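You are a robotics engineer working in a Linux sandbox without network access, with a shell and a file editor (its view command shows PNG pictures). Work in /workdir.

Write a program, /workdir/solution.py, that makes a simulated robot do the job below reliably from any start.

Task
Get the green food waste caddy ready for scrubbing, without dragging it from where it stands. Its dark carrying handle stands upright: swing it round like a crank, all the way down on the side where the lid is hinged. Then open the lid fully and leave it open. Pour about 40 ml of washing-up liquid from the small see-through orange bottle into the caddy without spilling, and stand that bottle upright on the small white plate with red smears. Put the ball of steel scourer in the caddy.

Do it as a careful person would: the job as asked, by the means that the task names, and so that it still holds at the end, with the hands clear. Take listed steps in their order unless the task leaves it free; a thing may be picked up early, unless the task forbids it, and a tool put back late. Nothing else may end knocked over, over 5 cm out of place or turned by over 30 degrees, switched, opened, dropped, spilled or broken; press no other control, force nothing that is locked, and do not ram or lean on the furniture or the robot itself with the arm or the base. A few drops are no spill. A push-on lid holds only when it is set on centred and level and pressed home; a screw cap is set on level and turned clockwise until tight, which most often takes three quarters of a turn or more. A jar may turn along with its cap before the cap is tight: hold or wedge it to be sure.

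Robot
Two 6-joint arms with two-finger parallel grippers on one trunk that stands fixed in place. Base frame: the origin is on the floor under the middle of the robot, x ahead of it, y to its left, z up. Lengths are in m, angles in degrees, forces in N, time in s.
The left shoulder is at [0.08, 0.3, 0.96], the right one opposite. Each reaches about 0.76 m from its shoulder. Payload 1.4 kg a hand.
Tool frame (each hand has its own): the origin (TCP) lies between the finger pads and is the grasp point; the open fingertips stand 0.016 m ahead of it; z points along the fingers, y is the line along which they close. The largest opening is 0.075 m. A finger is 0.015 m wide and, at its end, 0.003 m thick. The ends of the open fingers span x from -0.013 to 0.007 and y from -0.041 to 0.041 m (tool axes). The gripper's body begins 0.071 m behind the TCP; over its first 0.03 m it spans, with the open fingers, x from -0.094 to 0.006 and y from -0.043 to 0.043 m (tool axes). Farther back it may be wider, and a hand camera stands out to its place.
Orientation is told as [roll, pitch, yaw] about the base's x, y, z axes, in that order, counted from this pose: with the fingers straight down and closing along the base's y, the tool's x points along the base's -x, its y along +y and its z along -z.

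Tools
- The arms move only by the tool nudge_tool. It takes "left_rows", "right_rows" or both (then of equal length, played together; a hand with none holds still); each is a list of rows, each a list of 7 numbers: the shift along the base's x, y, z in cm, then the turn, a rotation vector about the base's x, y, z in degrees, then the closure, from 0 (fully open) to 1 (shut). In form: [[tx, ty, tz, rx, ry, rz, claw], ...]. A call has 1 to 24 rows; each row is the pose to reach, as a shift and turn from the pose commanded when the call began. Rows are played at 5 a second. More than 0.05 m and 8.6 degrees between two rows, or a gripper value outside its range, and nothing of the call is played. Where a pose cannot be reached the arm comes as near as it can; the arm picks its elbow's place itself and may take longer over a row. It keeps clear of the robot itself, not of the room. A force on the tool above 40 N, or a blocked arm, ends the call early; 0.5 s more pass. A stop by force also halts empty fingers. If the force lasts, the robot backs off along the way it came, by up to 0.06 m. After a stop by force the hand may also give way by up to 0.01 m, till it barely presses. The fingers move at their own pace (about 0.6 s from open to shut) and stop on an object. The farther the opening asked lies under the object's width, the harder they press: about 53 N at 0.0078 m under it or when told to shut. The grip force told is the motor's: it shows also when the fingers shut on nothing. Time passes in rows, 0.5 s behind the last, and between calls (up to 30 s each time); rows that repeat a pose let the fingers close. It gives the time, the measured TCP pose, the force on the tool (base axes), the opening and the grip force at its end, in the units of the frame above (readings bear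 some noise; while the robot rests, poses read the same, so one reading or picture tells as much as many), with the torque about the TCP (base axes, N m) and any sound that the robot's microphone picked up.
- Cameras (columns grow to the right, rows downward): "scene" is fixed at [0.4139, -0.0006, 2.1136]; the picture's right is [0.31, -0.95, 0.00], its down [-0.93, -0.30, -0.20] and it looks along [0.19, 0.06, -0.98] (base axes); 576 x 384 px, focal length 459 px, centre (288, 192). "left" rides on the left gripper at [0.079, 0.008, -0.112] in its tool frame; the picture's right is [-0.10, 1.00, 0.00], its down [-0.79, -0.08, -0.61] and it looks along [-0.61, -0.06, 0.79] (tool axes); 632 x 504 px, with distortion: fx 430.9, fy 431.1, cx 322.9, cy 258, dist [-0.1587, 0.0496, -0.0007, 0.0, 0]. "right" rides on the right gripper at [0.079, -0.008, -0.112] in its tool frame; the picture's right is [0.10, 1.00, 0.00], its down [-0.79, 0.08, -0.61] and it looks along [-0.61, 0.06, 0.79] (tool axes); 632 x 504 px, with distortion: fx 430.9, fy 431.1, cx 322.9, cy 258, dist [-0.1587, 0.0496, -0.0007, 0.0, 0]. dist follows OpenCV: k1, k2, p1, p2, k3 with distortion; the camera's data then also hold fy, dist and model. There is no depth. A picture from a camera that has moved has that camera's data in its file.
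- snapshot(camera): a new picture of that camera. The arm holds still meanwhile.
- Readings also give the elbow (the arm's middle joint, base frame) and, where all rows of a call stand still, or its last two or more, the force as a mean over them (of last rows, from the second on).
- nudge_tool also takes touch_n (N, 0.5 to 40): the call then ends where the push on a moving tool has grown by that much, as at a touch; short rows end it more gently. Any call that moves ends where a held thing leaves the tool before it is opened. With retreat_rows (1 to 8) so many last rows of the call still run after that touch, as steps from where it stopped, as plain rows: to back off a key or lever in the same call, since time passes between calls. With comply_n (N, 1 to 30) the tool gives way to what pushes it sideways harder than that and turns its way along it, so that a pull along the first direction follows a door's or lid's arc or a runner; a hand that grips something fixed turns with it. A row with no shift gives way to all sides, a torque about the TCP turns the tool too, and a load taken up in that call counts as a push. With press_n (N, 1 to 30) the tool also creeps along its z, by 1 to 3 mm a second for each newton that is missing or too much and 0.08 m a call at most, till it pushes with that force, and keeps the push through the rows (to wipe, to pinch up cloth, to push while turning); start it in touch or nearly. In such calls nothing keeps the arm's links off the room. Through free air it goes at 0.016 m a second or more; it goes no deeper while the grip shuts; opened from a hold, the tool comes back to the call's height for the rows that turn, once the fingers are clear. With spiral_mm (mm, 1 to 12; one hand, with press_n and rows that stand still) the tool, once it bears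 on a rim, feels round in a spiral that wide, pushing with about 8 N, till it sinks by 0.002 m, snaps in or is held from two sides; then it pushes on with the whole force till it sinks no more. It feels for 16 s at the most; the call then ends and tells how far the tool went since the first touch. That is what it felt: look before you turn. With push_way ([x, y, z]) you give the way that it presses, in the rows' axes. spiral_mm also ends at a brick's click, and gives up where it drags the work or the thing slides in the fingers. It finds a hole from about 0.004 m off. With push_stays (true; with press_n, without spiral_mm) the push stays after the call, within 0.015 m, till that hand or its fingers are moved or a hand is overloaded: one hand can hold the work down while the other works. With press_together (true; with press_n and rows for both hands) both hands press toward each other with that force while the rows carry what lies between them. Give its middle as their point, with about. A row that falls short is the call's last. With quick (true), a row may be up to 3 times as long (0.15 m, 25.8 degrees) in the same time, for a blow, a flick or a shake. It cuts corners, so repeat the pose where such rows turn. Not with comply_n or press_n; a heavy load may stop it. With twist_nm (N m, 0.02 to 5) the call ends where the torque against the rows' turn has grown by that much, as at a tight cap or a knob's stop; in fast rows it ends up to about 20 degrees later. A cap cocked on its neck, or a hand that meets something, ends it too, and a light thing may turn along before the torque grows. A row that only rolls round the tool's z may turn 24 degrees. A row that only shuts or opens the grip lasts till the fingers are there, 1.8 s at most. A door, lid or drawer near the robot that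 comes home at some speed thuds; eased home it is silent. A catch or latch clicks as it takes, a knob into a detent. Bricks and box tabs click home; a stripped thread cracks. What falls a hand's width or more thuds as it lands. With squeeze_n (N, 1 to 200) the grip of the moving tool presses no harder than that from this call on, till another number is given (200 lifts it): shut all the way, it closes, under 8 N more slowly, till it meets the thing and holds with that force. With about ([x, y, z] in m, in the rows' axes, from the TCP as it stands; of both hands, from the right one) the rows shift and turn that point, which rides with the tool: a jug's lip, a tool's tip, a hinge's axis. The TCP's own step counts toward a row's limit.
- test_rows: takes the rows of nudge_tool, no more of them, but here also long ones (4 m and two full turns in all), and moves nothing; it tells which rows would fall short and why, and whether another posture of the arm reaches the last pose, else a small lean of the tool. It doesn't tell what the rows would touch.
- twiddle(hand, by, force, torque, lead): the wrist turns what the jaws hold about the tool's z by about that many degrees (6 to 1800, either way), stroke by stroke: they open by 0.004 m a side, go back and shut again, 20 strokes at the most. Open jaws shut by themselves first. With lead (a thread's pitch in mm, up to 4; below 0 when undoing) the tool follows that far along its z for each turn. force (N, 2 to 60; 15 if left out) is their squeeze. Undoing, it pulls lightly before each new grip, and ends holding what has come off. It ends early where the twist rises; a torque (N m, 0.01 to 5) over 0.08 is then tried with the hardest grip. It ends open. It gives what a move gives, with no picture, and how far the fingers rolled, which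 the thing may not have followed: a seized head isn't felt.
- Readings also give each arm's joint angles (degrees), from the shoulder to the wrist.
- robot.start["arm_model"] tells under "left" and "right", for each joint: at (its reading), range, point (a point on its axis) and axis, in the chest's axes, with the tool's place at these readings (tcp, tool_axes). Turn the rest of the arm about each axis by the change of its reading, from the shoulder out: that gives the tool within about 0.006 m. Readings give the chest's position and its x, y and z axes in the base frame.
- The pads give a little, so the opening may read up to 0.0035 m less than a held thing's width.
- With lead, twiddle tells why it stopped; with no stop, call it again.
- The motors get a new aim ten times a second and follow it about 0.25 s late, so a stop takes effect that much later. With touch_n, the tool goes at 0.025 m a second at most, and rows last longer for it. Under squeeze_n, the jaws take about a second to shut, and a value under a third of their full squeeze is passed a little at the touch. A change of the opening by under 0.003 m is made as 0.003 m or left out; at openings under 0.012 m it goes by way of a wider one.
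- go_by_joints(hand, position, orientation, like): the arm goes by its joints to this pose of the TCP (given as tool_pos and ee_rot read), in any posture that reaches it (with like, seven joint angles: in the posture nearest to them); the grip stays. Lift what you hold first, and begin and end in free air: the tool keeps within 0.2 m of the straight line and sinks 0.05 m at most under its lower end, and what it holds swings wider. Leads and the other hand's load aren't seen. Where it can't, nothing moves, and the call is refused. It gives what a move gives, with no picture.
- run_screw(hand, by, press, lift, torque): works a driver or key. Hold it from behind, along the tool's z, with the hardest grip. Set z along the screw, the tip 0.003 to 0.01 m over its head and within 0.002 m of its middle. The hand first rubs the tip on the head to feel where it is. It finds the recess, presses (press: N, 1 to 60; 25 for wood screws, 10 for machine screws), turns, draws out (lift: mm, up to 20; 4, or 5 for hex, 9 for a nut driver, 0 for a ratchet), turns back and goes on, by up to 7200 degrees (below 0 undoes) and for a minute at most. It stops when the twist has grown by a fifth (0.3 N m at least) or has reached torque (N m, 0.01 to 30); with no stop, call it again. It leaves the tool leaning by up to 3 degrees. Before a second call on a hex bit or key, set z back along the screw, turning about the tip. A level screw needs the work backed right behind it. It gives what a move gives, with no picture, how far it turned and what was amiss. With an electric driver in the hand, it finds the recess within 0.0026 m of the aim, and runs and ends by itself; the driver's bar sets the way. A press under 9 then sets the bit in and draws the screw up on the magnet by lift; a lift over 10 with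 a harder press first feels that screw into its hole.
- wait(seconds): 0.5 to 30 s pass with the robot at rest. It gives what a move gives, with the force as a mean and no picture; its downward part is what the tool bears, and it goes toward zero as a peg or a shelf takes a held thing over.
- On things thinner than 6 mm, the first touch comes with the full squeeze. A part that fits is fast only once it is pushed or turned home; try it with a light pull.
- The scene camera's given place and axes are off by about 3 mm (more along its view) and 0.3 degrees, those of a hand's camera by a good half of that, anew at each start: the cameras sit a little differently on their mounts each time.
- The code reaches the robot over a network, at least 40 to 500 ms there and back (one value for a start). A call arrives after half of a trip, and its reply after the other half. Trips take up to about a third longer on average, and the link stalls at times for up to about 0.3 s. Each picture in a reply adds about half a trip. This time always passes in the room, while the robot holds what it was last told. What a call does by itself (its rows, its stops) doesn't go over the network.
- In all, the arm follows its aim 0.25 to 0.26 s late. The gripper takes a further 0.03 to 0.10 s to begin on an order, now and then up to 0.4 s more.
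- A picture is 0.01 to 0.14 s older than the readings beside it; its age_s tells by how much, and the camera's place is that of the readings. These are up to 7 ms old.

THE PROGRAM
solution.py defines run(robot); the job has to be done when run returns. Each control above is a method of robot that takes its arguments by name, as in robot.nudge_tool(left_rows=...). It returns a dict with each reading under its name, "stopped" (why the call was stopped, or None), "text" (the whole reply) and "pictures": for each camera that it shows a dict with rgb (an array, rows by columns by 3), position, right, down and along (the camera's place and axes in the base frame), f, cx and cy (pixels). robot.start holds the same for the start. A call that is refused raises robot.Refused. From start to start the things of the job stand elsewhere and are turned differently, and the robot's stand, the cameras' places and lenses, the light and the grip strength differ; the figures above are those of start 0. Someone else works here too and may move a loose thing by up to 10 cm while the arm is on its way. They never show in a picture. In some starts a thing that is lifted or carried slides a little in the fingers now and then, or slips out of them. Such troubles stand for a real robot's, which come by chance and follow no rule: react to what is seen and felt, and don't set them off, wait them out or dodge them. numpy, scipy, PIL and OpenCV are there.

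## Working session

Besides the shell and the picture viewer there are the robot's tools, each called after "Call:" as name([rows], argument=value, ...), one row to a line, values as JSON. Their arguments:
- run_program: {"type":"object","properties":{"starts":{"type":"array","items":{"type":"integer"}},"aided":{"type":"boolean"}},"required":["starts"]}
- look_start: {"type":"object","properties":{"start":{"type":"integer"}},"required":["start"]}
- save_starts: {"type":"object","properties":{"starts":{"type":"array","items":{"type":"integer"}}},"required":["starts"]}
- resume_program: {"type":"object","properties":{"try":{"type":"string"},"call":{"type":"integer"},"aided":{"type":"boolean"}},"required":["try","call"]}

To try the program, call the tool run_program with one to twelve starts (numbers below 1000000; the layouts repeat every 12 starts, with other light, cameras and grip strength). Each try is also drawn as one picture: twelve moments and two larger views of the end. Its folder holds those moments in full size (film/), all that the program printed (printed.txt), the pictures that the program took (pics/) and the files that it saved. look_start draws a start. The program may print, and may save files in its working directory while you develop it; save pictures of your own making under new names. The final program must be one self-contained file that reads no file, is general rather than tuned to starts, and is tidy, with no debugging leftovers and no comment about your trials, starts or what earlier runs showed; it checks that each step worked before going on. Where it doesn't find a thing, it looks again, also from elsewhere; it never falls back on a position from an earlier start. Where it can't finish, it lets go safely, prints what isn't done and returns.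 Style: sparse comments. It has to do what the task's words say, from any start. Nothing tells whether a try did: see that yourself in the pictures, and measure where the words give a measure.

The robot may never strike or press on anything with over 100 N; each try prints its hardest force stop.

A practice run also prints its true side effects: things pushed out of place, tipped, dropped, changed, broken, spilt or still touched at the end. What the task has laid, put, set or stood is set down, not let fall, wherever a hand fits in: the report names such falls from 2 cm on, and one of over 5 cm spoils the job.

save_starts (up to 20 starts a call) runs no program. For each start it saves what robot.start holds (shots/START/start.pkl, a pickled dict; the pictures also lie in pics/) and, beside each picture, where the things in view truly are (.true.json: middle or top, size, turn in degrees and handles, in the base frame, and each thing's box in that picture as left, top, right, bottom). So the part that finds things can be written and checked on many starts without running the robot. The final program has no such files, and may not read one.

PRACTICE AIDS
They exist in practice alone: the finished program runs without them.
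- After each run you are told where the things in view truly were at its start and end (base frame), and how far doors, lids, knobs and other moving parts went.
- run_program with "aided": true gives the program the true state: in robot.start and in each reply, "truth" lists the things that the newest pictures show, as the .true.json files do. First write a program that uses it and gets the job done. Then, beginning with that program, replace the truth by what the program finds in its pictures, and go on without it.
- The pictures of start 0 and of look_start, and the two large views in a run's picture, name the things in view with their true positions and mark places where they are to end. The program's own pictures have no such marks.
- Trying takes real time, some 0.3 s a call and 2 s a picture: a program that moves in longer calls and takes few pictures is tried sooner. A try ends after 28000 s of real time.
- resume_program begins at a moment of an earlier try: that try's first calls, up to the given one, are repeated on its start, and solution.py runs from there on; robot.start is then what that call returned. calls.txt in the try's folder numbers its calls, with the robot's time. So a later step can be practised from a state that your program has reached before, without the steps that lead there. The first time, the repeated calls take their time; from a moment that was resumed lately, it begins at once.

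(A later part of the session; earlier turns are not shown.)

Call:
run_program(starts=[36,37,38,39,40,41,42,43,44,45,46,47], aided=true)

```text
start 36: the program ran to its end; ended at 43 s after 25 calls; force stops 0; side effects: none; picture: runs/014_start36/film.png
truly, at the start (base frame, m): food waste caddy handle middle [0.691, 0.137, 1.105], turned to 0.0 degrees (shut -94.0, open 94.0); food waste caddy lid middle [0.69, 0.136, 1.065], turned to -0.0 degrees (shut 0.0, open 108.0); washing-up liquid bottle middle [0.638, -0.152, 0.969], turned 17.0 degrees; food waste caddy middle [0.691, 0.137, 0.979], turned -39.0 degrees; side plate middle [0.454, -0.181, 0.91], turned 5.0 degrees; steel scourer middle [0.516, 0.335, 0.912], turned 87.0 degrees; right pan cupboard door middle [0.402, 0.116, 0.51], turned to 0.0 degrees (shut 0.0, open 108.0); crumpled paper towel middle [0.751, -0.267, 0.918], its own corners [[0.705, -0.213, 0.9], [0.807, -0.304, 0.892], [0.825, -0.269, 0.9], [0.715, -0.204, 0.902]], 55% lying open
truly, at the end (base frame, m): food waste caddy handle middle [0.691, 0.137, 1.105], turned to 0.0 degrees (shut -94.0, open 94.0); food waste caddy lid middle [0.69, 0.136, 1.065], turned to -0.0 degrees (shut 0.0, open 108.0); washing-up liquid bottle middle [0.638, -0.152, 0.969], turned 17.0 degrees; food waste caddy middle [0.691, 0.137, 0.979], turned -39.0 degrees; side plate middle [0.454, -0.181, 0.91], turned 5.0 degrees; steel scourer middle [0.516, 0.335, 0.912], turned 87.0 degrees
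truly, parts that move: food waste caddy handle turns from -94 (shut) to 94 (open) degrees: 0 at the start, 0 to 0 on the way, 0 at the end; food waste caddy lid turns from 0 (shut) to 108 (open) degrees: -0 at the start, -0 to -0 on the way, -0 at the end; right pan cupboard door turns from 0 (shut) to 108 (open) degrees: 0 at the start, 0 to 0 on the way, 0 at the end; soap pump slides from 0 (shut) to 9 (open) mm: -0 at the start, -0 to -0 on the way, -0 at the end
view left 6.7 miss [-0.3  4.3  8.6] [ 0.2 -0.4  0.7] slack [0. 0. 4. 0. 0. 0.]
view right 14.1 miss [-0.3 -3.   5.6] [-0.4  0.5 -0.8] slack [0. 0. 4. 0. 0. 0.]
pre right 22.0 miss [ 1.   0.6 10.3] [0.4 0.3 0.3] slack [0. 0. 4. 0. 0. 0.]
pre2 right 25.0 miss [-0.2  0.4  0.5] [ 0.2 -0.6 -0.2] slack [-0.4 -0.2 -8.   0.   0.   0. ]
pre left 28.4 miss [ 1.2 -1.   4.1] [-0.2 -0.5 -0.2] slack [0. 0. 4. 0. 0. 0.]
pre2 left 33.3 miss [-1.   0.4 -1.3] [ 0.3 -0.7  0.2] slack [ 0.2  1.9 -4.   0.   0.   0. ]

start 37: the program ran to its end; ended at 36 s after 25 calls; force stops 0; side effects: none; picture: runs/014_start37/film.png
truly, at the start (base frame, m): food waste caddy handle middle [0.526, 0.021, 1.105], turned to 0.0 degrees (shut -94.0, open 94.0); food waste caddy lid middle [0.527, 0.022, 1.065], turned to -0.0 degrees (shut 0.0, open 108.0); washing-up liquid bottle middle [0.65, -0.192, 0.969], turned -81.0 degrees; food waste caddy middle [0.527, 0.021, 0.979], turned 163.0 degrees; side plate middle [0.467, -0.234, 0.91], turned 4.0 degrees; steel scourer middle [0.511, 0.192, 0.912], turned -163.0 degrees; left pan cupboard door middle [0.402, 0.484, 0.51], turned to 0.0 degrees (shut 0.0, open 108.0); crumpled paper towel middle [0.751, -0.317, 0.918], its own corners [[0.705, -0.263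, 0.9], [0.807, -0.354, 0.892], [0.825, -0.319, 0.9], [0.715, -0.254, 0.902]], 55% lying open
truly, at the end (base frame, m): food waste caddy handle middle [0.526, 0.021, 1.105], turned to 0.0 degrees (shut -94.0, open 94.0); food waste caddy lid middle [0.527, 0.022, 1.065], turned to -0.0 degrees (shut 0.0, open 108.0); washing-up liquid bottle middle [0.65, -0.192, 0.969], turned -81.0 degrees; food waste caddy middle [0.527, 0.021, 0.979], turned 163.0 degrees; side plate middle [0.467, -0.234, 0.91], turned 4.0 degrees; steel scourer middle [0.511, 0.192, 0.912], turned -163.0 degrees
truly, parts that move: food waste caddy handle turns from -94 (shut) to 94 (open) degrees: 0 at the start, 0 to 0 on the way, 0 at the end; food waste caddy lid turns from 0 (shut) to 108 (open) degrees: -0 at the start, -0 to -0 on the way, -0 at the end; left pan cupboard door turns from 0 (shut) to 108 (open) degrees: 0 at the start, 0 to 0 on the way, 0 at the end; soap pump slides from 0 (shut) to 9 (open) mm: -0 at the start, -0 to -0 on the way, -0 at the end
view left 5.5 miss [-0.3  3.5  4.8] [ 0.  -0.3  0.9] slack [0. 0. 4. 0. 0. 0.]
view right 11.0 miss [-0.1 -2.1  5.9] [ 0.  -0.4 -0.6] slack [0. 0. 4. 0. 0. 0.]
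pre right 17.4 miss [-3.5 -1.2  2.6] [ 0.1  0.8 -0.5] slack [0. 0. 4. 0. 0. 0.]
pre2 right 19.6 miss [-0.   0.   0.2] [0.2 0.3 0.1] slack [ 3.3  1.1 -1.1  0.   0.   0. ]
pre left 22.7 miss [-0.9  2.3  5.6] [ 0.2 -0.3  0.6] slack [0. 0. 4. 0. 0. 0.]
pre2 left 26.7 miss [-0.3 -0.3 -0. ] [-0.3 -0.4 -0. ] slack [-0.1 -1.  -2.3  0.   0.   0. ]

start 38: the program ran to its end; ended at 44 s after 25 calls; force stops 0; side effects: none; picture: runs/014_start38/film.png
truly, at the start (base frame, m): food waste caddy handle middle [0.678, 0.026, 1.105], turned to 0.0 degrees (shut -94.0, open 94.0); food waste caddy lid middle [0.679, 0.026, 1.065], turned to -0.0 degrees (shut 0.0, open 108.0); washing-up liquid bottle middle [0.657, -0.205, 0.969], turned -58.0 degrees; food waste caddy middle [0.678, 0.025, 0.979], turned 119.0 degrees; side plate middle [0.459, -0.243, 0.91], turned 15.0 degrees; steel scourer middle [0.524, 0.172, 0.912], turned -121.0 degrees; left pan cupboard door middle [0.402, 0.484, 0.51], turned to 0.0 degrees (shut 0.0, open 108.0)
truly, at the end (base frame, m): food waste caddy handle middle [0.678, 0.026, 1.105], turned to 0.0 degrees (shut -94.0, open 94.0); food waste caddy lid middle [0.679, 0.026, 1.065], turned to -0.0 degrees (shut 0.0, open 108.0); washing-up liquid bottle middle [0.657, -0.205, 0.969], turned -58.0 degrees; food waste caddy middle [0.678, 0.025, 0.979], turned 119.0 degrees; side plate middle [0.459, -0.243, 0.91], turned 15.0 degrees; steel scourer middle [0.524, 0.172, 0.912], turned -121.0 degrees
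truly, parts that move: food waste caddy handle turns from -94 (shut) to 94 (open) degrees: 0 at the start, 0 to 0 on the way, 0 at the end; food waste caddy lid turns from 0 (shut) to 108 (open) degrees: -0 at the start, -0 to -0 on the way, -0 at the end; left pan cupboard door turns from 0 (shut) to 108 (open) degrees: 0 at the start, 0 to 0 on the way, 0 at the end; soap pump slides from 0 (shut) to 9 (open) mm: -0 at the start, -0 to -0 on the way, -0 at the end
view left 7.3 miss [1.9 3.6 8.8] [-0.2 -0.9  0.7] slack [0. 0. 4. 0. 0. 0.]
view right 15.1 miss [ 0.1 -1.1  6.8] [ 0.1 -0.5 -0.6] slack [0. 0. 4. 0. 0. 0.]
pre right 23.4 miss [-1.8 -1.1  5.4] [-0.   0.5  0. ] slack [0. 0. 4. 0. 0. 0.]
pre2 right 26.5 miss [-0.   1.   0.4] [-0.   0.2 -0.4] slack [ 3.6  0.5 -1.6  0.   0.   0. ]
pre left 30.2 miss [-2.9  3.5  5.2] [-0.  -0.3  0.6] slack [0. 0. 4. 0. 0. 0.]
pre2 left 35.6 miss [-0.3 -0.8 -2. ] [-0.  -0.4  0.1] slack [ 0.1 -0.8 -4.9  0.   0.   0. ]

start 39: the program ran to its end; ended at 36 s after 27 calls; force stops 0; side effects: none; picture: runs/014_start39/film.png
truly, at the start (base frame, m): food waste caddy handle middle [0.544, 0.056, 1.105], turned to 0.0 degrees (shut -94.0, open 94.0); food waste caddy lid middle [0.545, 0.055, 1.065], turned to -0.0 degrees (shut 0.0, open 108.0); washing-up liquid bottle middle [0.659, -0.207, 0.969], turned 159.0 degrees; food waste caddy middle [0.544, 0.055, 0.979], turned 105.0 degrees; side plate middle [0.456, -0.24, 0.91], turned 166.0 degrees; steel scourer middle [0.569, 0.271, 0.912], turned -96.0 degrees; left pan cupboard door middle [0.402, 0.484, 0.51], turned to 0.0 degrees (shut 0.0, open 108.0)
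truly, at the end (base frame, m): food waste caddy handle middle [0.544, 0.056, 1.105], turned to 0.0 degrees (shut -94.0, open 94.0); food waste caddy lid middle [0.545, 0.055, 1.065], turned to -0.0 degrees (shut 0.0, open 108.0); washing-up liquid bottle middle [0.659, -0.207, 0.969], turned 159.0 degrees; food waste caddy middle [0.544, 0.055, 0.979], turned 105.0 degrees; side plate middle [0.456, -0.24, 0.91], turned 166.0 degrees; steel scourer middle [0.569, 0.271, 0.912], turned -96.0 degrees
truly, parts that move: food waste caddy handle turns from -94 (shut) to 94 (open) degrees: 0 at the start, 0 to 0 on the way, 0 at the end; food waste caddy lid turns from 0 (shut) to 108 (open) degrees: -0 at the start, -0 to -0 on the way, -0 at the end; left pan cupboard door turns from 0 (shut) to 108 (open) degrees: 0 at the start, 0 to 0 on the way, 0 at the end; soap pump slides from 0 (shut) to 9 (open) mm: -0 at the start, -0 to -0 on the way, -0 at the end
view left 5.4 miss [0.8 2.5 4. ] [-0.1 -0.7  0.7] slack [0. 0. 4. 0. 0. 0.]
view right 11.1 miss [ 0.3 -2.1  6.2] [ 0.1 -0.6 -0.4] slack [0. 0. 4. 0. 0. 0.]
pre right 17.6 miss [-2.8  0.5  5.5] [-0.1  0.4 -0.3] slack [0. 0. 4. 0. 0. 0.]
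pre2 right 21.2 miss [1.6 0.8 2.3] [-0.  -0.3  0. ] slack [ 2.9  1.1 -3.   0.   0.   0. ]
pre left 24.2 miss [-1.5  2.4  6.1] [ 0.  -0.4  0.5] slack [0. 0. 4. 0. 0. 0.]
pre2 left 27.8 miss [-0.8 -0.5 -2.8] [-0.1  0.2 -0.3] slack [ 0.5 -1.7 -0.4  0.   0.   0. ]

start 40: the program ran to its end; ended at 39 s after 26 calls; force stops 0; side effects: none; picture: runs/014_start40/film.png
truly, at the start (base frame, m): food waste caddy handle middle [0.597, -0.001, 1.105], turned to 0.0 degrees (shut -94.0, open 94.0); food waste caddy lid middle [0.596, 0.001, 1.065], turned to -0.0 degrees (shut 0.0, open 108.0); washing-up liquid bottle middle [0.643, -0.289, 0.969], turned -4.0 degrees; side plate middle [0.448, -0.252, 0.91], turned 177.0 degrees; steel scourer middle [0.501, 0.257, 0.912], turned 18.0 degrees; left pan cupboard door middle [0.402, 0.484, 0.51], turned to 0.0 degrees (shut 0.0, open 108.0)
truly, at the end (base frame, m): food waste caddy handle middle [0.597, -0.001, 1.105], turned to 0.0 degrees (shut -94.0, open 94.0); food waste caddy lid middle [0.596, 0.001, 1.065], turned to -0.0 degrees (shut 0.0, open 108.0); washing-up liquid bottle middle [0.643, -0.289, 0.969], turned -4.0 degrees; food waste caddy middle [0.597, 0.0, 0.979], turned -118.0 degrees; side plate middle [0.448, -0.252, 0.91], turned 177.0 degrees; steel scourer middle [0.501, 0.257, 0.912], turned 18.0 degrees
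truly, parts that move: food waste caddy handle turns from -94 (shut) to 94 (open) degrees: 0 at the start, 0 to 0 on the way, 0 at the end; food waste caddy lid turns from 0 (shut) to 108 (open) degrees: -0 at the start, -0 to -0 on the way, -0 at the end; left pan cupboard door turns from 0 (shut) to 108 (open) degrees: 0 at the start, 0 to 0 on the way, 0 at the end; soap pump slides from 0 (shut) to 9 (open) mm: -0 at the start, -0 to -0 on the way, -0 at the end
view left 6.5 miss [1.2 3.5 5.2] [ 0.2 -0.3  0.7] slack [0. 0. 4. 0. 0. 0.]
view right 13.1 miss [-0.3 -1.9  4.5] [ 0.1 -0.2 -0.8] slack [0. 0. 4. 0. 0. 0.]
pre right 19.7 miss [-3.8  0.9  3.2] [-0.2  0.3  0. ] slack [0. 0. 4. 0. 0. 0.]
pre2 right 23.3 miss [-0.4 -0.  -0.2] [0.1 0.  0.3] slack [ 3.4  1.9 -0.9  0.   0.   0. ]
pre left 26.5 miss [-6.1  0.4  2.7] [ 0.1  0.5 -0. ] slack [0. 0. 4. 0. 0. 0.]
pre2 left 30.9 miss [ 0.6  0.2 -1. ] [ 0.1 -0.5  0.2] slack [ 0.   2.  -5.5  0.   0.   0. ]

start 41: the program ran to its end; ended at 30 s after 24 calls; force stops 0; side effects: none; picture: runs/014_start41/film.png
truly, at the start (base frame, m): food waste caddy handle middle [0.515, 0.024, 1.105], turned to 0.0 degrees (shut -94.0, open 94.0); food waste caddy lid middle [0.516, 0.025, 1.065], turned to -0.0 degrees (shut 0.0, open 108.0); washing-up liquid bottle middle [0.588, -0.332, 0.969], turned 103.0 degrees; food waste caddy middle [0.516, 0.024, 0.979], turned 177.0 degrees; side plate middle [0.43, -0.3, 0.91], turned -90.0 degrees; steel scourer middle [0.395, 0.235, 0.912], turned 93.0 degrees
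truly, at the end (base frame, m): food waste caddy handle middle [0.515, 0.024, 1.105], turned to 0.0 degrees (shut -94.0, open 94.0); food waste caddy lid middle [0.516, 0.025, 1.065], turned to -0.0 degrees (shut 0.0, open 108.0); washing-up liquid bottle middle [0.588, -0.332, 0.969], turned 103.0 degrees; food waste caddy middle [0.516, 0.024, 0.979], turned 177.0 degrees; side plate middle [0.43, -0.3, 0.91], turned -90.0 degrees; steel scourer middle [0.395, 0.235, 0.912], turned 93.0 degrees
truly, parts that move: food waste caddy handle turns from -94 (shut) to 94 (open) degrees: 0 at the start, 0 to 0 on the way, 0 at the end; food waste caddy lid turns from 0 (shut) to 108 (open) degrees: -0 at the start, -0 to -0 on the way, -0 at the end; soap pump slides from 0 (shut) to 9 (open) mm: -0 at the start, -0 to -0 on the way, -0 at the end
view left 4.8 miss [-2.5  1.2  4. ] [ 0.1 -0.1  0.6] slack [0. 0. 4. 0. 0. 0.]
view right 10.2 miss [-0.5 -1.2  5.5] [ 0.4 -0.4 -0.8] slack [0. 0. 4. 0. 0. 0.]
pre right 16.2 miss [-3.  -0.4  1.2] [-0.   0.5 -0.2] slack [0. 0. 4. 0. 0. 0.]
pre2 right 19.2 miss [ 0.5 -0.2  0.2] [0.2 0.3 0.1] slack [ 4.7 -0.   0.8  0.   0.   0. ]
pre left 21.6 miss [-5.5  2.3  4.5] [ 0.1  0.3 -0.1] slack [0. 0. 4. 0. 0. 0.]
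pre2 left 23.7 miss [-0.8  0.  -0.1] [ 0.1 -0.5 -0.2] slack [-1.7 -0.7 -4.6  0.   0.   0. ]

start 42: the program ran to its end; ended at 38 s after 26 calls; force stops 0; side effects: none; picture: runs/014_start42/film.png
truly, at the start (base frame, m): food waste caddy handle middle [0.634, -0.008, 1.105], turned to 0.0 degrees (shut -94.0, open 94.0); food waste caddy lid middle [0.633, -0.009, 1.065], turned to -0.0 degrees (shut 0.0, open 108.0); washing-up liquid bottle middle [0.814, -0.249, 0.969], turned 101.0 degrees; food waste caddy middle [0.634, -0.008, 0.979], turned -54.0 degrees; side plate middle [0.597, -0.284, 0.91], turned -103.0 degrees; steel scourer middle [0.584, 0.192, 0.912], turned 19.0 degrees; left pan cupboard door middle [0.552, 0.434, 0.51], turned to 0.0 degrees (shut 0.0, open 108.0)
truly, at the end (base frame, m): food waste caddy handle middle [0.634, -0.008, 1.105], turned to 0.0 degrees (shut -94.0, open 94.0); food waste caddy lid middle [0.633, -0.009, 1.065], turned to -0.0 degrees (shut 0.0, open 108.0); washing-up liquid bottle middle [0.814, -0.249, 0.969], turned 101.0 degrees; food waste caddy middle [0.634, -0.008, 0.979], turned -54.0 degrees; side plate middle [0.597, -0.284, 0.91], turned -103.0 degrees; steel scourer middle [0.584, 0.192, 0.912], turned 19.0 degrees
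truly, parts that move: food waste caddy handle turns from -94 (shut) to 94 (open) degrees: 0 at the start, 0 to 0 on the way, 0 at the end; food waste caddy lid turns from 0 (shut) to 108 (open) degrees: -0 at the start, -0 to -0 on the way, -0 at the end; left pan cupboard door turns from 0 (shut) to 108 (open) degrees: 0 at the start, 0 to 0 on the way, 0 at the end; soap pump slides from 0 (shut) to 9 (open) mm: -0 at the start, -0 to -0 on the way, -0 at the end
view left 6.1 miss [0.9 1.6 7.1] [-0.2 -0.4  0.9] slack [0. 0. 4. 0. 0. 0.]
view right 12.4 miss [ 0.2 -2.1  7.8] [ 0.1 -0.5 -0.9] slack [0. 0. 4. 0. 0. 0.]
pre right 19.6 miss [-2.7 -4.8  3.7] [-0.   0.5 -0.4] slack [0. 0. 4. 0. 0. 0.]
pre2 right 23.8 miss [-0.3  0.6 -0.5] [ 0.1 -0.6 -0. ] slack [  0.2   2.9 -10.3   0.    0.    0. ]
pre left 27.0 miss [-2.2  1.1  7.1] [ 0.  -0.6  0.6] slack [0. 0. 4. 0. 0. 0.]
pre2 left 30.0 miss [0.8 0.1 0.5] [ 0.2 -0.   0.6] slack [ 3.8 -2.4 -2.1  0.   0.   0. ]

start 43: the program ran to its end; ended at 36 s after 23 calls; force stops 0; side effects: none; picture: runs/014_start43/film.png
truly, at the start (base frame, m): food waste caddy handle middle [0.629, 0.091, 1.105], turned to 0.0 degrees (shut -94.0, open 94.0); food waste caddy lid middle [0.63, 0.09, 1.065], turned to -0.0 degrees (shut 0.0, open 108.0); washing-up liquid bottle middle [0.603, -0.241, 0.969], turned -4.0 degrees; food waste caddy middle [0.629, 0.09, 0.979], turned 72.0 degrees; side plate middle [0.418, -0.187, 0.91], turned 166.0 degrees; steel scourer middle [0.544, 0.264, 0.912], turned 82.0 degrees
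truly, at the end (base frame, m): food waste caddy handle middle [0.629, 0.091, 1.105], turned to 0.0 degrees (shut -94.0, open 94.0); food waste caddy lid middle [0.63, 0.09, 1.065], turned to -0.0 degrees (shut 0.0, open 108.0); washing-up liquid bottle middle [0.603, -0.241, 0.969], turned -4.0 degrees; food waste caddy middle [0.629, 0.09, 0.979], turned 72.0 degrees; side plate middle [0.418, -0.187, 0.91], turned 166.0 degrees; steel scourer middle [0.544, 0.264, 0.912], turned 82.0 degrees
truly, parts that move: food waste caddy handle turns from -94 (shut) to 94 (open) degrees: 0 at the start, 0 to 0 on the way, 0 at the end; food waste caddy lid turns from 0 (shut) to 108 (open) degrees: -0 at the start, -0 to -0 on the way, -0 at the end; soap pump slides from 0 (shut) to 9 (open) mm: -0 at the start, -0 to -0 on the way, -0 at the end
view left 5.5 miss [-0.  -0.2  3.3] [0.1 0.2 0.7] slack [0. 0. 4. 0. 0. 0.]
view right 12.2 miss [ 0.7 -3.8  8.3] [ 0.2 -0.4 -0.7] slack [0. 0. 4. 0. 0. 0.]
pre right 19.3 miss [-3.8 -0.6  3.1] [-0.1  0.6 -0.1] slack [0. 0. 4. 0. 0. 0.]
pre2 right 21.8 miss [ 0.1 -0.1  0.8] [-0.1  0.6  0.3] slack [ 4.2 -0.3  2.4  0.   0.   0. ]
pre left 25.0 miss [-3.2  2.7  5.3] [ 0.  -0.5  0.7] slack [0. 0. 4. 0. 0. 0.]
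pre2 left 27.8 miss [0.3 0.  0.2] [-0.1 -0.9 -0.3] slack [ 0.8 -0.7 -7.2  0.   0.   0. ]

start 44: the program ran to its end; ended at 39 s after 27 calls; force stops 0; side effects: none; picture: runs/014_start44/film.png
truly, at the start (base frame, m): food waste caddy handle middle [0.561, 0.049, 1.105], turned to 0.0 degrees (shut -94.0, open 94.0); food waste caddy lid middle [0.561, 0.048, 1.065], turned to -0.0 degrees (shut 0.0, open 108.0); washing-up liquid bottle middle [0.737, -0.237, 0.969], turned 89.0 degrees; food waste caddy middle [0.56, 0.049, 0.979], turned 29.0 degrees; side plate middle [0.539, -0.237, 0.91], turned -3.0 degrees; steel scourer middle [0.486, 0.272, 0.912], turned 178.0 degrees; left pan cupboard door middle [0.502, 0.484, 0.51], turned to 0.0 degrees (shut 0.0, open 108.0)
truly, at the end (base frame, m): food waste caddy handle middle [0.561, 0.049, 1.105], turned to 0.0 degrees (shut -94.0, open 94.0); food waste caddy lid middle [0.561, 0.048, 1.065], turned to -0.0 degrees (shut 0.0, open 108.0); washing-up liquid bottle middle [0.737, -0.237, 0.969], turned 89.0 degrees; food waste caddy middle [0.56, 0.049, 0.979], turned 29.0 degrees; side plate middle [0.539, -0.237, 0.91], turned -3.0 degrees; steel scourer middle [0.486, 0.272, 0.912], turned 178.0 degrees
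truly, parts that move: food waste caddy handle turns from -94 (shut) to 94 (open) degrees: 0 at the start, 0 to 0 on the way, 0 at the end; food waste caddy lid turns from 0 (shut) to 108 (open) degrees: -0 at the start, -0 to -0 on the way, -0 at the end; left pan cupboard door turns from 0 (shut) to 108 (open) degrees: 0 at the start, 0 to 0 on the way, 0 at the end; soap pump slides from 0 (shut) to 9 (open) mm: -0 at the start, -0 to -0 on the way, -0 at the end
view left 6.1 miss [-1.7  1.2  4.9] [ 0.  -0.2  0.9] slack [0. 0. 4. 0. 0. 0.]
view right 12.4 miss [-2.3 -2.2  6. ] [ 0.3 -0.4 -0.8] slack [0. 0. 4. 0. 0. 0.]
pre right 19.5 miss [-3.5  1.   2.2] [0.2 0.4 0.3] slack [0. 0. 4. 0. 0. 0.]
pre2 right 23.6 miss [ 2.2 -0.8  1.8] [ 0.3 -0.5 -0.1] slack [ 0.5 -2.1 -1.7  0.   0.   0. ]
pre left 26.6 miss [-3.4  2.4  7.8] [-0.5 -0.  -0.3] slack [0. 0. 4. 0. 0. 0.]
pre2 left 30.9 miss [-0.7 -0.1 -2.6] [ 0.  -0.3  0.1] slack [-0.6 -0.4 -4.3  0.   0.   0. ]

start 45: the program ran to its end; ended at 39 s after 27 calls; force stops 0; side effects: none; picture: runs/014_start45/film.png
truly, at the start (base frame, m): food waste caddy handle middle [0.506, -0.014, 1.105], turned to 0.0 degrees (shut -94.0, open 94.0); food waste caddy lid middle [0.508, -0.013, 1.065], turned to -0.0 degrees (shut 0.0, open 108.0); washing-up liquid bottle middle [0.661, -0.263, 0.969], turned 88.0 degrees; food waste caddy middle [0.507, -0.014, 0.979], turned 155.0 degrees; side plate middle [0.489, -0.278, 0.91], turned -173.0 degrees; steel scourer middle [0.539, 0.193, 0.912], turned -52.0 degrees; left pan cupboard door middle [0.402, 0.434, 0.51], turned to 0.0 degrees (shut 0.0, open 108.0); crumpled paper towel middle [0.751, -0.367, 0.918], its own corners [[0.705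, -0.313, 0.9], [0.807, -0.404, 0.892], [0.825, -0.369, 0.9], [0.715, -0.304, 0.902]], 55% lying open
truly, at the end (base frame, m): food waste caddy handle middle [0.506, -0.014, 1.105], turned to 0.0 degrees (shut -94.0, open 94.0); food waste caddy lid middle [0.508, -0.013, 1.065], turned to -0.0 degrees (shut 0.0, open 108.0); washing-up liquid bottle middle [0.661, -0.263, 0.969], turned 88.0 degrees; food waste caddy middle [0.507, -0.014, 0.979], turned 155.0 degrees; side plate middle [0.489, -0.278, 0.91], turned -173.0 degrees; steel scourer middle [0.539, 0.193, 0.912], turned -52.0 degrees
truly, parts that move: food waste caddy handle turns from -94 (shut) to 94 (open) degrees: 0 at the start, 0 to 0 on the way, 0 at the end; food waste caddy lid turns from 0 (shut) to 108 (open) degrees: -0 at the start, -0 to -0 on the way, -0 at the end; left pan cupboard door turns from 0 (shut) to 108 (open) degrees: 0 at the start, 0 to 0 on the way, 0 at the end; soap pump slides from 0 (shut) to 9 (open) mm: -0 at the start, -0 to -0 on the way, -0 at the end
view left 6.2 miss [2.8 4.9 7. ] [-0.1 -0.4  0.7] slack [0. 0. 4. 0. 0. 0.]
view right 12.1 miss [-1.  -2.6  5.1] [ 0.5 -0.6 -0.9] slack [0. 0. 4. 0. 0. 0.]
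pre right 18.8 miss [-1.6 -0.6  7.3] [-0.2 -0.2 -0.4] slack [0. 0. 4. 0. 0. 0.]
pre2 right 23.4 miss [ 1.4 -0.4  1.8] [ 0.2 -0.2  0.3] slack [ 3.5  0.3 -2.9  0.   0.   0. ]
pre left 26.9 miss [0.  2.7 5.9] [ 0.1 -0.1  0.6] slack [0. 0. 4. 0. 0. 0.]
pre2 left 31.7 miss [-0.4 -0.  -1.2] [ 0.  -0.4  0.1] slack [-0.6 -0.6 -5.   0.   0.   0. ]

start 46: the program ran to its end; ended at 38 s after 27 calls; force stops 0; side effects: none; picture: runs/014_start46/film.png
truly, at the start (base frame, m): food waste caddy handle middle [0.504, 0.094, 1.105], turned to 0.0 degrees (shut -94.0, open 94.0); food waste caddy lid middle [0.505, 0.095, 1.065], turned to -0.0 degrees (shut 0.0, open 108.0); washing-up liquid bottle middle [0.599, -0.195, 0.969], turned 159.0 degrees; food waste caddy middle [0.505, 0.094, 0.979], turned 163.0 degrees; side plate middle [0.43, -0.2, 0.91], turned -90.0 degrees; steel scourer middle [0.48, 0.323, 0.912], turned 57.0 degrees
truly, at the end (base frame, m): food waste caddy handle middle [0.504, 0.094, 1.105], turned to 0.0 degrees (shut -94.0, open 94.0); food waste caddy lid middle [0.505, 0.095, 1.065], turned to -0.0 degrees (shut 0.0, open 108.0); washing-up liquid bottle middle [0.599, -0.195, 0.969], turned 159.0 degrees; food waste caddy middle [0.505, 0.094, 0.979], turned 163.0 degrees; side plate middle [0.43, -0.2, 0.91], turned -90.0 degrees; steel scourer middle [0.48, 0.323, 0.912], turned 57.0 degrees
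truly, parts that move: food waste caddy handle turns from -94 (shut) to 94 (open) degrees: 0 at the start, 0 to 0 on the way, 0 at the end; food waste caddy lid turns from 0 (shut) to 108 (open) degrees: -0 at the start, -0 to -0 on the way, -0 at the end; soap pump slides from 0 (shut) to 9 (open) mm: -0 at the start, -0 to -0 on the way, -0 at the end
view left 5.0 miss [0.4 1.4 5.3] [-0.1 -0.2  0.8] slack [0. 0. 4. 0. 0. 0.]
view right 11.0 miss [-0.  -4.4  5.5] [ 0.4 -0.5 -0.7] slack [0. 0. 4. 0. 0. 0.]
pre right 18.1 miss [-3.7  0.8  3.3] [-0.2  0.6 -0.4] slack [0. 0. 4. 0. 0. 0.]
pre2 right 22.6 miss [ 1.8 -0.3  1.5] [-0.1  0.1  0.1] slack [ 3.6 -0.   0.3  0.   0.   0. ]
pre left 25.5 miss [-2.8  0.5  4.3] [-0.2 -0.2 -0. ] slack [0. 0. 4. 0. 0. 0.]
pre2 left 30.3 miss [ 0.1  0.1 -1.5] [-0.  -0.6  0.2] slack [-1.1  1.3 -4.4  0.   0.   0. ]

start 47: the program ran to its end; ended at 37 s after 27 calls; force stops 0; side effects: none; picture: runs/014_start47/film.png
truly, at the start (base frame, m): food waste caddy handle middle [0.513, 0.016, 1.105], turned to 0.0 degrees (shut -94.0, open 94.0); food waste caddy lid middle [0.512, 0.015, 1.065], turned to -0.0 degrees (shut 0.0, open 108.0); washing-up liquid bottle middle [0.587, -0.231, 0.969], turned -161.0 degrees; food waste caddy middle [0.512, 0.016, 0.979], turned -6.0 degrees; side plate middle [0.419, -0.277, 0.91], turned 176.0 degrees; steel scourer middle [0.492, 0.201, 0.912], turned 137.0 degrees
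truly, at the end (base frame, m): food waste caddy handle middle [0.513, 0.016, 1.105], turned to 0.0 degrees (shut -94.0, open 94.0); food waste caddy lid middle [0.512, 0.015, 1.065], turned to -0.0 degrees (shut 0.0, open 108.0); washing-up liquid bottle middle [0.587, -0.231, 0.969], turned -161.0 degrees; food waste caddy middle [0.512, 0.016, 0.979], turned -6.0 degrees; side plate middle [0.419, -0.277, 0.91], turned 176.0 degrees; steel scourer middle [0.492, 0.201, 0.912], turned 137.0 degrees
truly, parts that move: food waste caddy handle turns from -94 (shut) to 94 (open) degrees: 0 at the start, 0 to 0 on the way, 0 at the end; food waste caddy lid turns from 0 (shut) to 108 (open) degrees: -0 at the start, -0 to -0 on the way, -0 at the end; soap pump slides from 0 (shut) to 9 (open) mm: -0 at the start, -0 to -0 on the way, -0 at the end
view left 5.6 miss [-2.3  1.7  4.9] [-0.  -0.   0.5] slack [0. 0. 4. 0. 0. 0.]
view right 11.7 miss [ 1.1 -3.2  4.8] [ 0.2 -0.3 -0.6] slack [0. 0. 4. 0. 0. 0.]
pre right 18.6 miss [-1.8 -1.7  3.4] [0.1 0.3 0.3] slack [0. 0. 4. 0. 0. 0.]
pre2 right 23.2 miss [1.5 0.1 1. ] [-0.2 -0.1 -0.1] slack [ 2.8 -0.6 -1.3  0.   0.   0. ]
pre left 26.4 miss [-2.7  1.4  4.2] [0.4 0.4 0.8] slack [0. 0. 4. 0. 0. 0.]
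pre2 left 30.9 miss [-0.7  0.1 -1.2] [-0.1 -0.2  0.1] slack [ 0.5  0.1 -3.7  0.   0.   0. ]
```

```bash
cd /workdir; ls; wc -l src/*.py dev/*.py; cat src/a_kin.py
```

```text
dev
kin0.py
m.png
pics
runs
shots
solution.py
src
start0
t.py
t2.py
tab.py
   90 src/a_kin.py
  154 src/c_world.py
  233 src/d_ways.py
  134 src/e_rig.py
   69 dev/base.py
   28 dev/e1.py
   15 dev/e2.py
   38 dev/e3.py
   29 dev/e4.py
   46 dev/e5.py
   27 dev/e6.py
   32 dev/e7.py
   31 dev/e8.py
   31 dev/feas.py
   11 dev/io.py
   27 dev/liq0.py
   14 dev/mont.py
   94 dev/rig0.py
   33 dev/s1.py
   35 dev/shape0.py
   50 dev/tmp1.py
  100 dev/vis0.py
   85 dev/vis1.py
 1406 total
"""Handle down, lid open, 40 ml of washing-up liquid into the caddy, bottle on the plate, scourer in the caddy."""
import cv2
import numpy as np
from scipy.spatial.transform import Rotation as Rot

SIDE = {"left": 1.0, "right": -1.0}
OTHER = {"left": "right", "right": "left"}
UP = np.array([0.0, 0.0, 1.0])
TOP = 0.9
OPEN = 0.075


class Failed(Exception):
    pass


# ---------------------------------------------------------------- kinematics

Q_LO = np.array([-148.0, -88, 16, -88, 8, -118])
Q_HI = np.array([173.0, 118, 175, 88, 172, 118])
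UPPER, FORE, FORE_BEND = 0.264, np.hypot(0.245, 0.06), np.arctan2(0.06, 0.245)
LEVEL = np.array([[0.0, 0, 1], [0, 1, 0], [-1, 0, 0]])


def unit(v):
    v = np.asarray(v, float)
    return v / (np.linalg.norm(v, axis=-1, keepdims=True) + 1e-12)


def vec(*parts):
    return np.stack(np.broadcast_arrays(*parts), -1).astype(float)


def apply(R, v):
    return (R @ np.asarray(v, float)[..., None])[..., 0]


def flip(R):
    return np.swapaxes(R, -1, -2)


def spin(w):
    w = np.array(w, float)
    return Rot.from_rotvec(w.reshape(-1, 3), degrees=True).as_matrix().reshape(w.shape + (3,))


def rotvec(R):
    return Rot.from_matrix(R).as_rotvec(degrees=True)


def heading(yaw):
    return vec(np.cos(np.radians(yaw)), np.sin(np.radians(yaw)), 0)


def angle(a, b):
    return np.degrees(np.arccos(np.clip((unit(a) * unit(b)).sum(-1), -1, 1)))


def aim(angles):
    """Tool axes from (yaw, dip, roll) of the fingers; at roll 0 the camera hangs below them."""
    a = np.array(angles, float)
    return (Rot.from_euler("ZYX", a.reshape(-1, 3), degrees=True).as_matrix() @ LEVEL).reshape(a.shape + (3,))


def angles_of(R):
    return Rot.from_matrix(R @ LEVEL.T).as_euler("ZYX", degrees=True)


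def reach(hand, p, R):
    """Degrees left to the nearest joint limit (below 0: out of reach), and the places of elbow, wrist, hand joint and its motor."""
    s, base, z = -SIDE[hand], np.array([0.06, 0.3 * SIDE[hand], 0.96]), R[..., 2]
    joint = p - 0.1663 * z - 0.044 * R[..., 0]
    w = joint - base
    a1 = np.arctan2(w[..., 1], w[..., 0])
    c, n = np.cos(a1), np.sin(a1)
    a5 = np.arcsin(np.clip(n * z[..., 0] - c * z[..., 1], -1, 1))
    phi = np.arctan2(-z[..., 2], c * z[..., 0] + n * z[..., 1])
    u = np.hypot(w[..., 0], w[..., 1]) - 0.02 - 0.074 * np.cos(phi)
    v = w[..., 2] + 0.074 * np.sin(phi)
    bend = np.arccos(np.clip((u * u + v * v - UPPER ** 2 - FORE ** 2) / (2 * UPPER * FORE), -1, 1))
    a2 = np.arctan2(u, v) - np.arctan2(FORE * np.sin(bend), UPPER + FORE * np.cos(bend))
    a3 = bend + FORE_BEND
    a4 = (phi - a2 - a3 + 1.5 * np.pi) % (2 * np.pi) - np.pi
    k = vec(c * np.sin(phi), n * np.sin(phi), np.cos(phi))
    a6 = np.arctan2((k * R[..., 1]).sum(-1), -(k * R[..., 0]).sum(-1))
    q = np.degrees(vec(s * a1, a2, a3, a4, np.pi / 2 + s * a5, s * a6))
    room = np.minimum(np.minimum(q - Q_LO, Q_HI - q).min(-1), (UPPER + FORE - 0.001 - np.hypot(u, v)) / 0.0015)
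    out = 0.02 + UPPER * np.sin(a2)
    elbow = base + vec(c * out, n * out, UPPER * np.cos(a2))
    return room, elbow, base + vec(c * (u + 0.02), n * (u + 0.02), v), joint, joint + 0.05 * k
```

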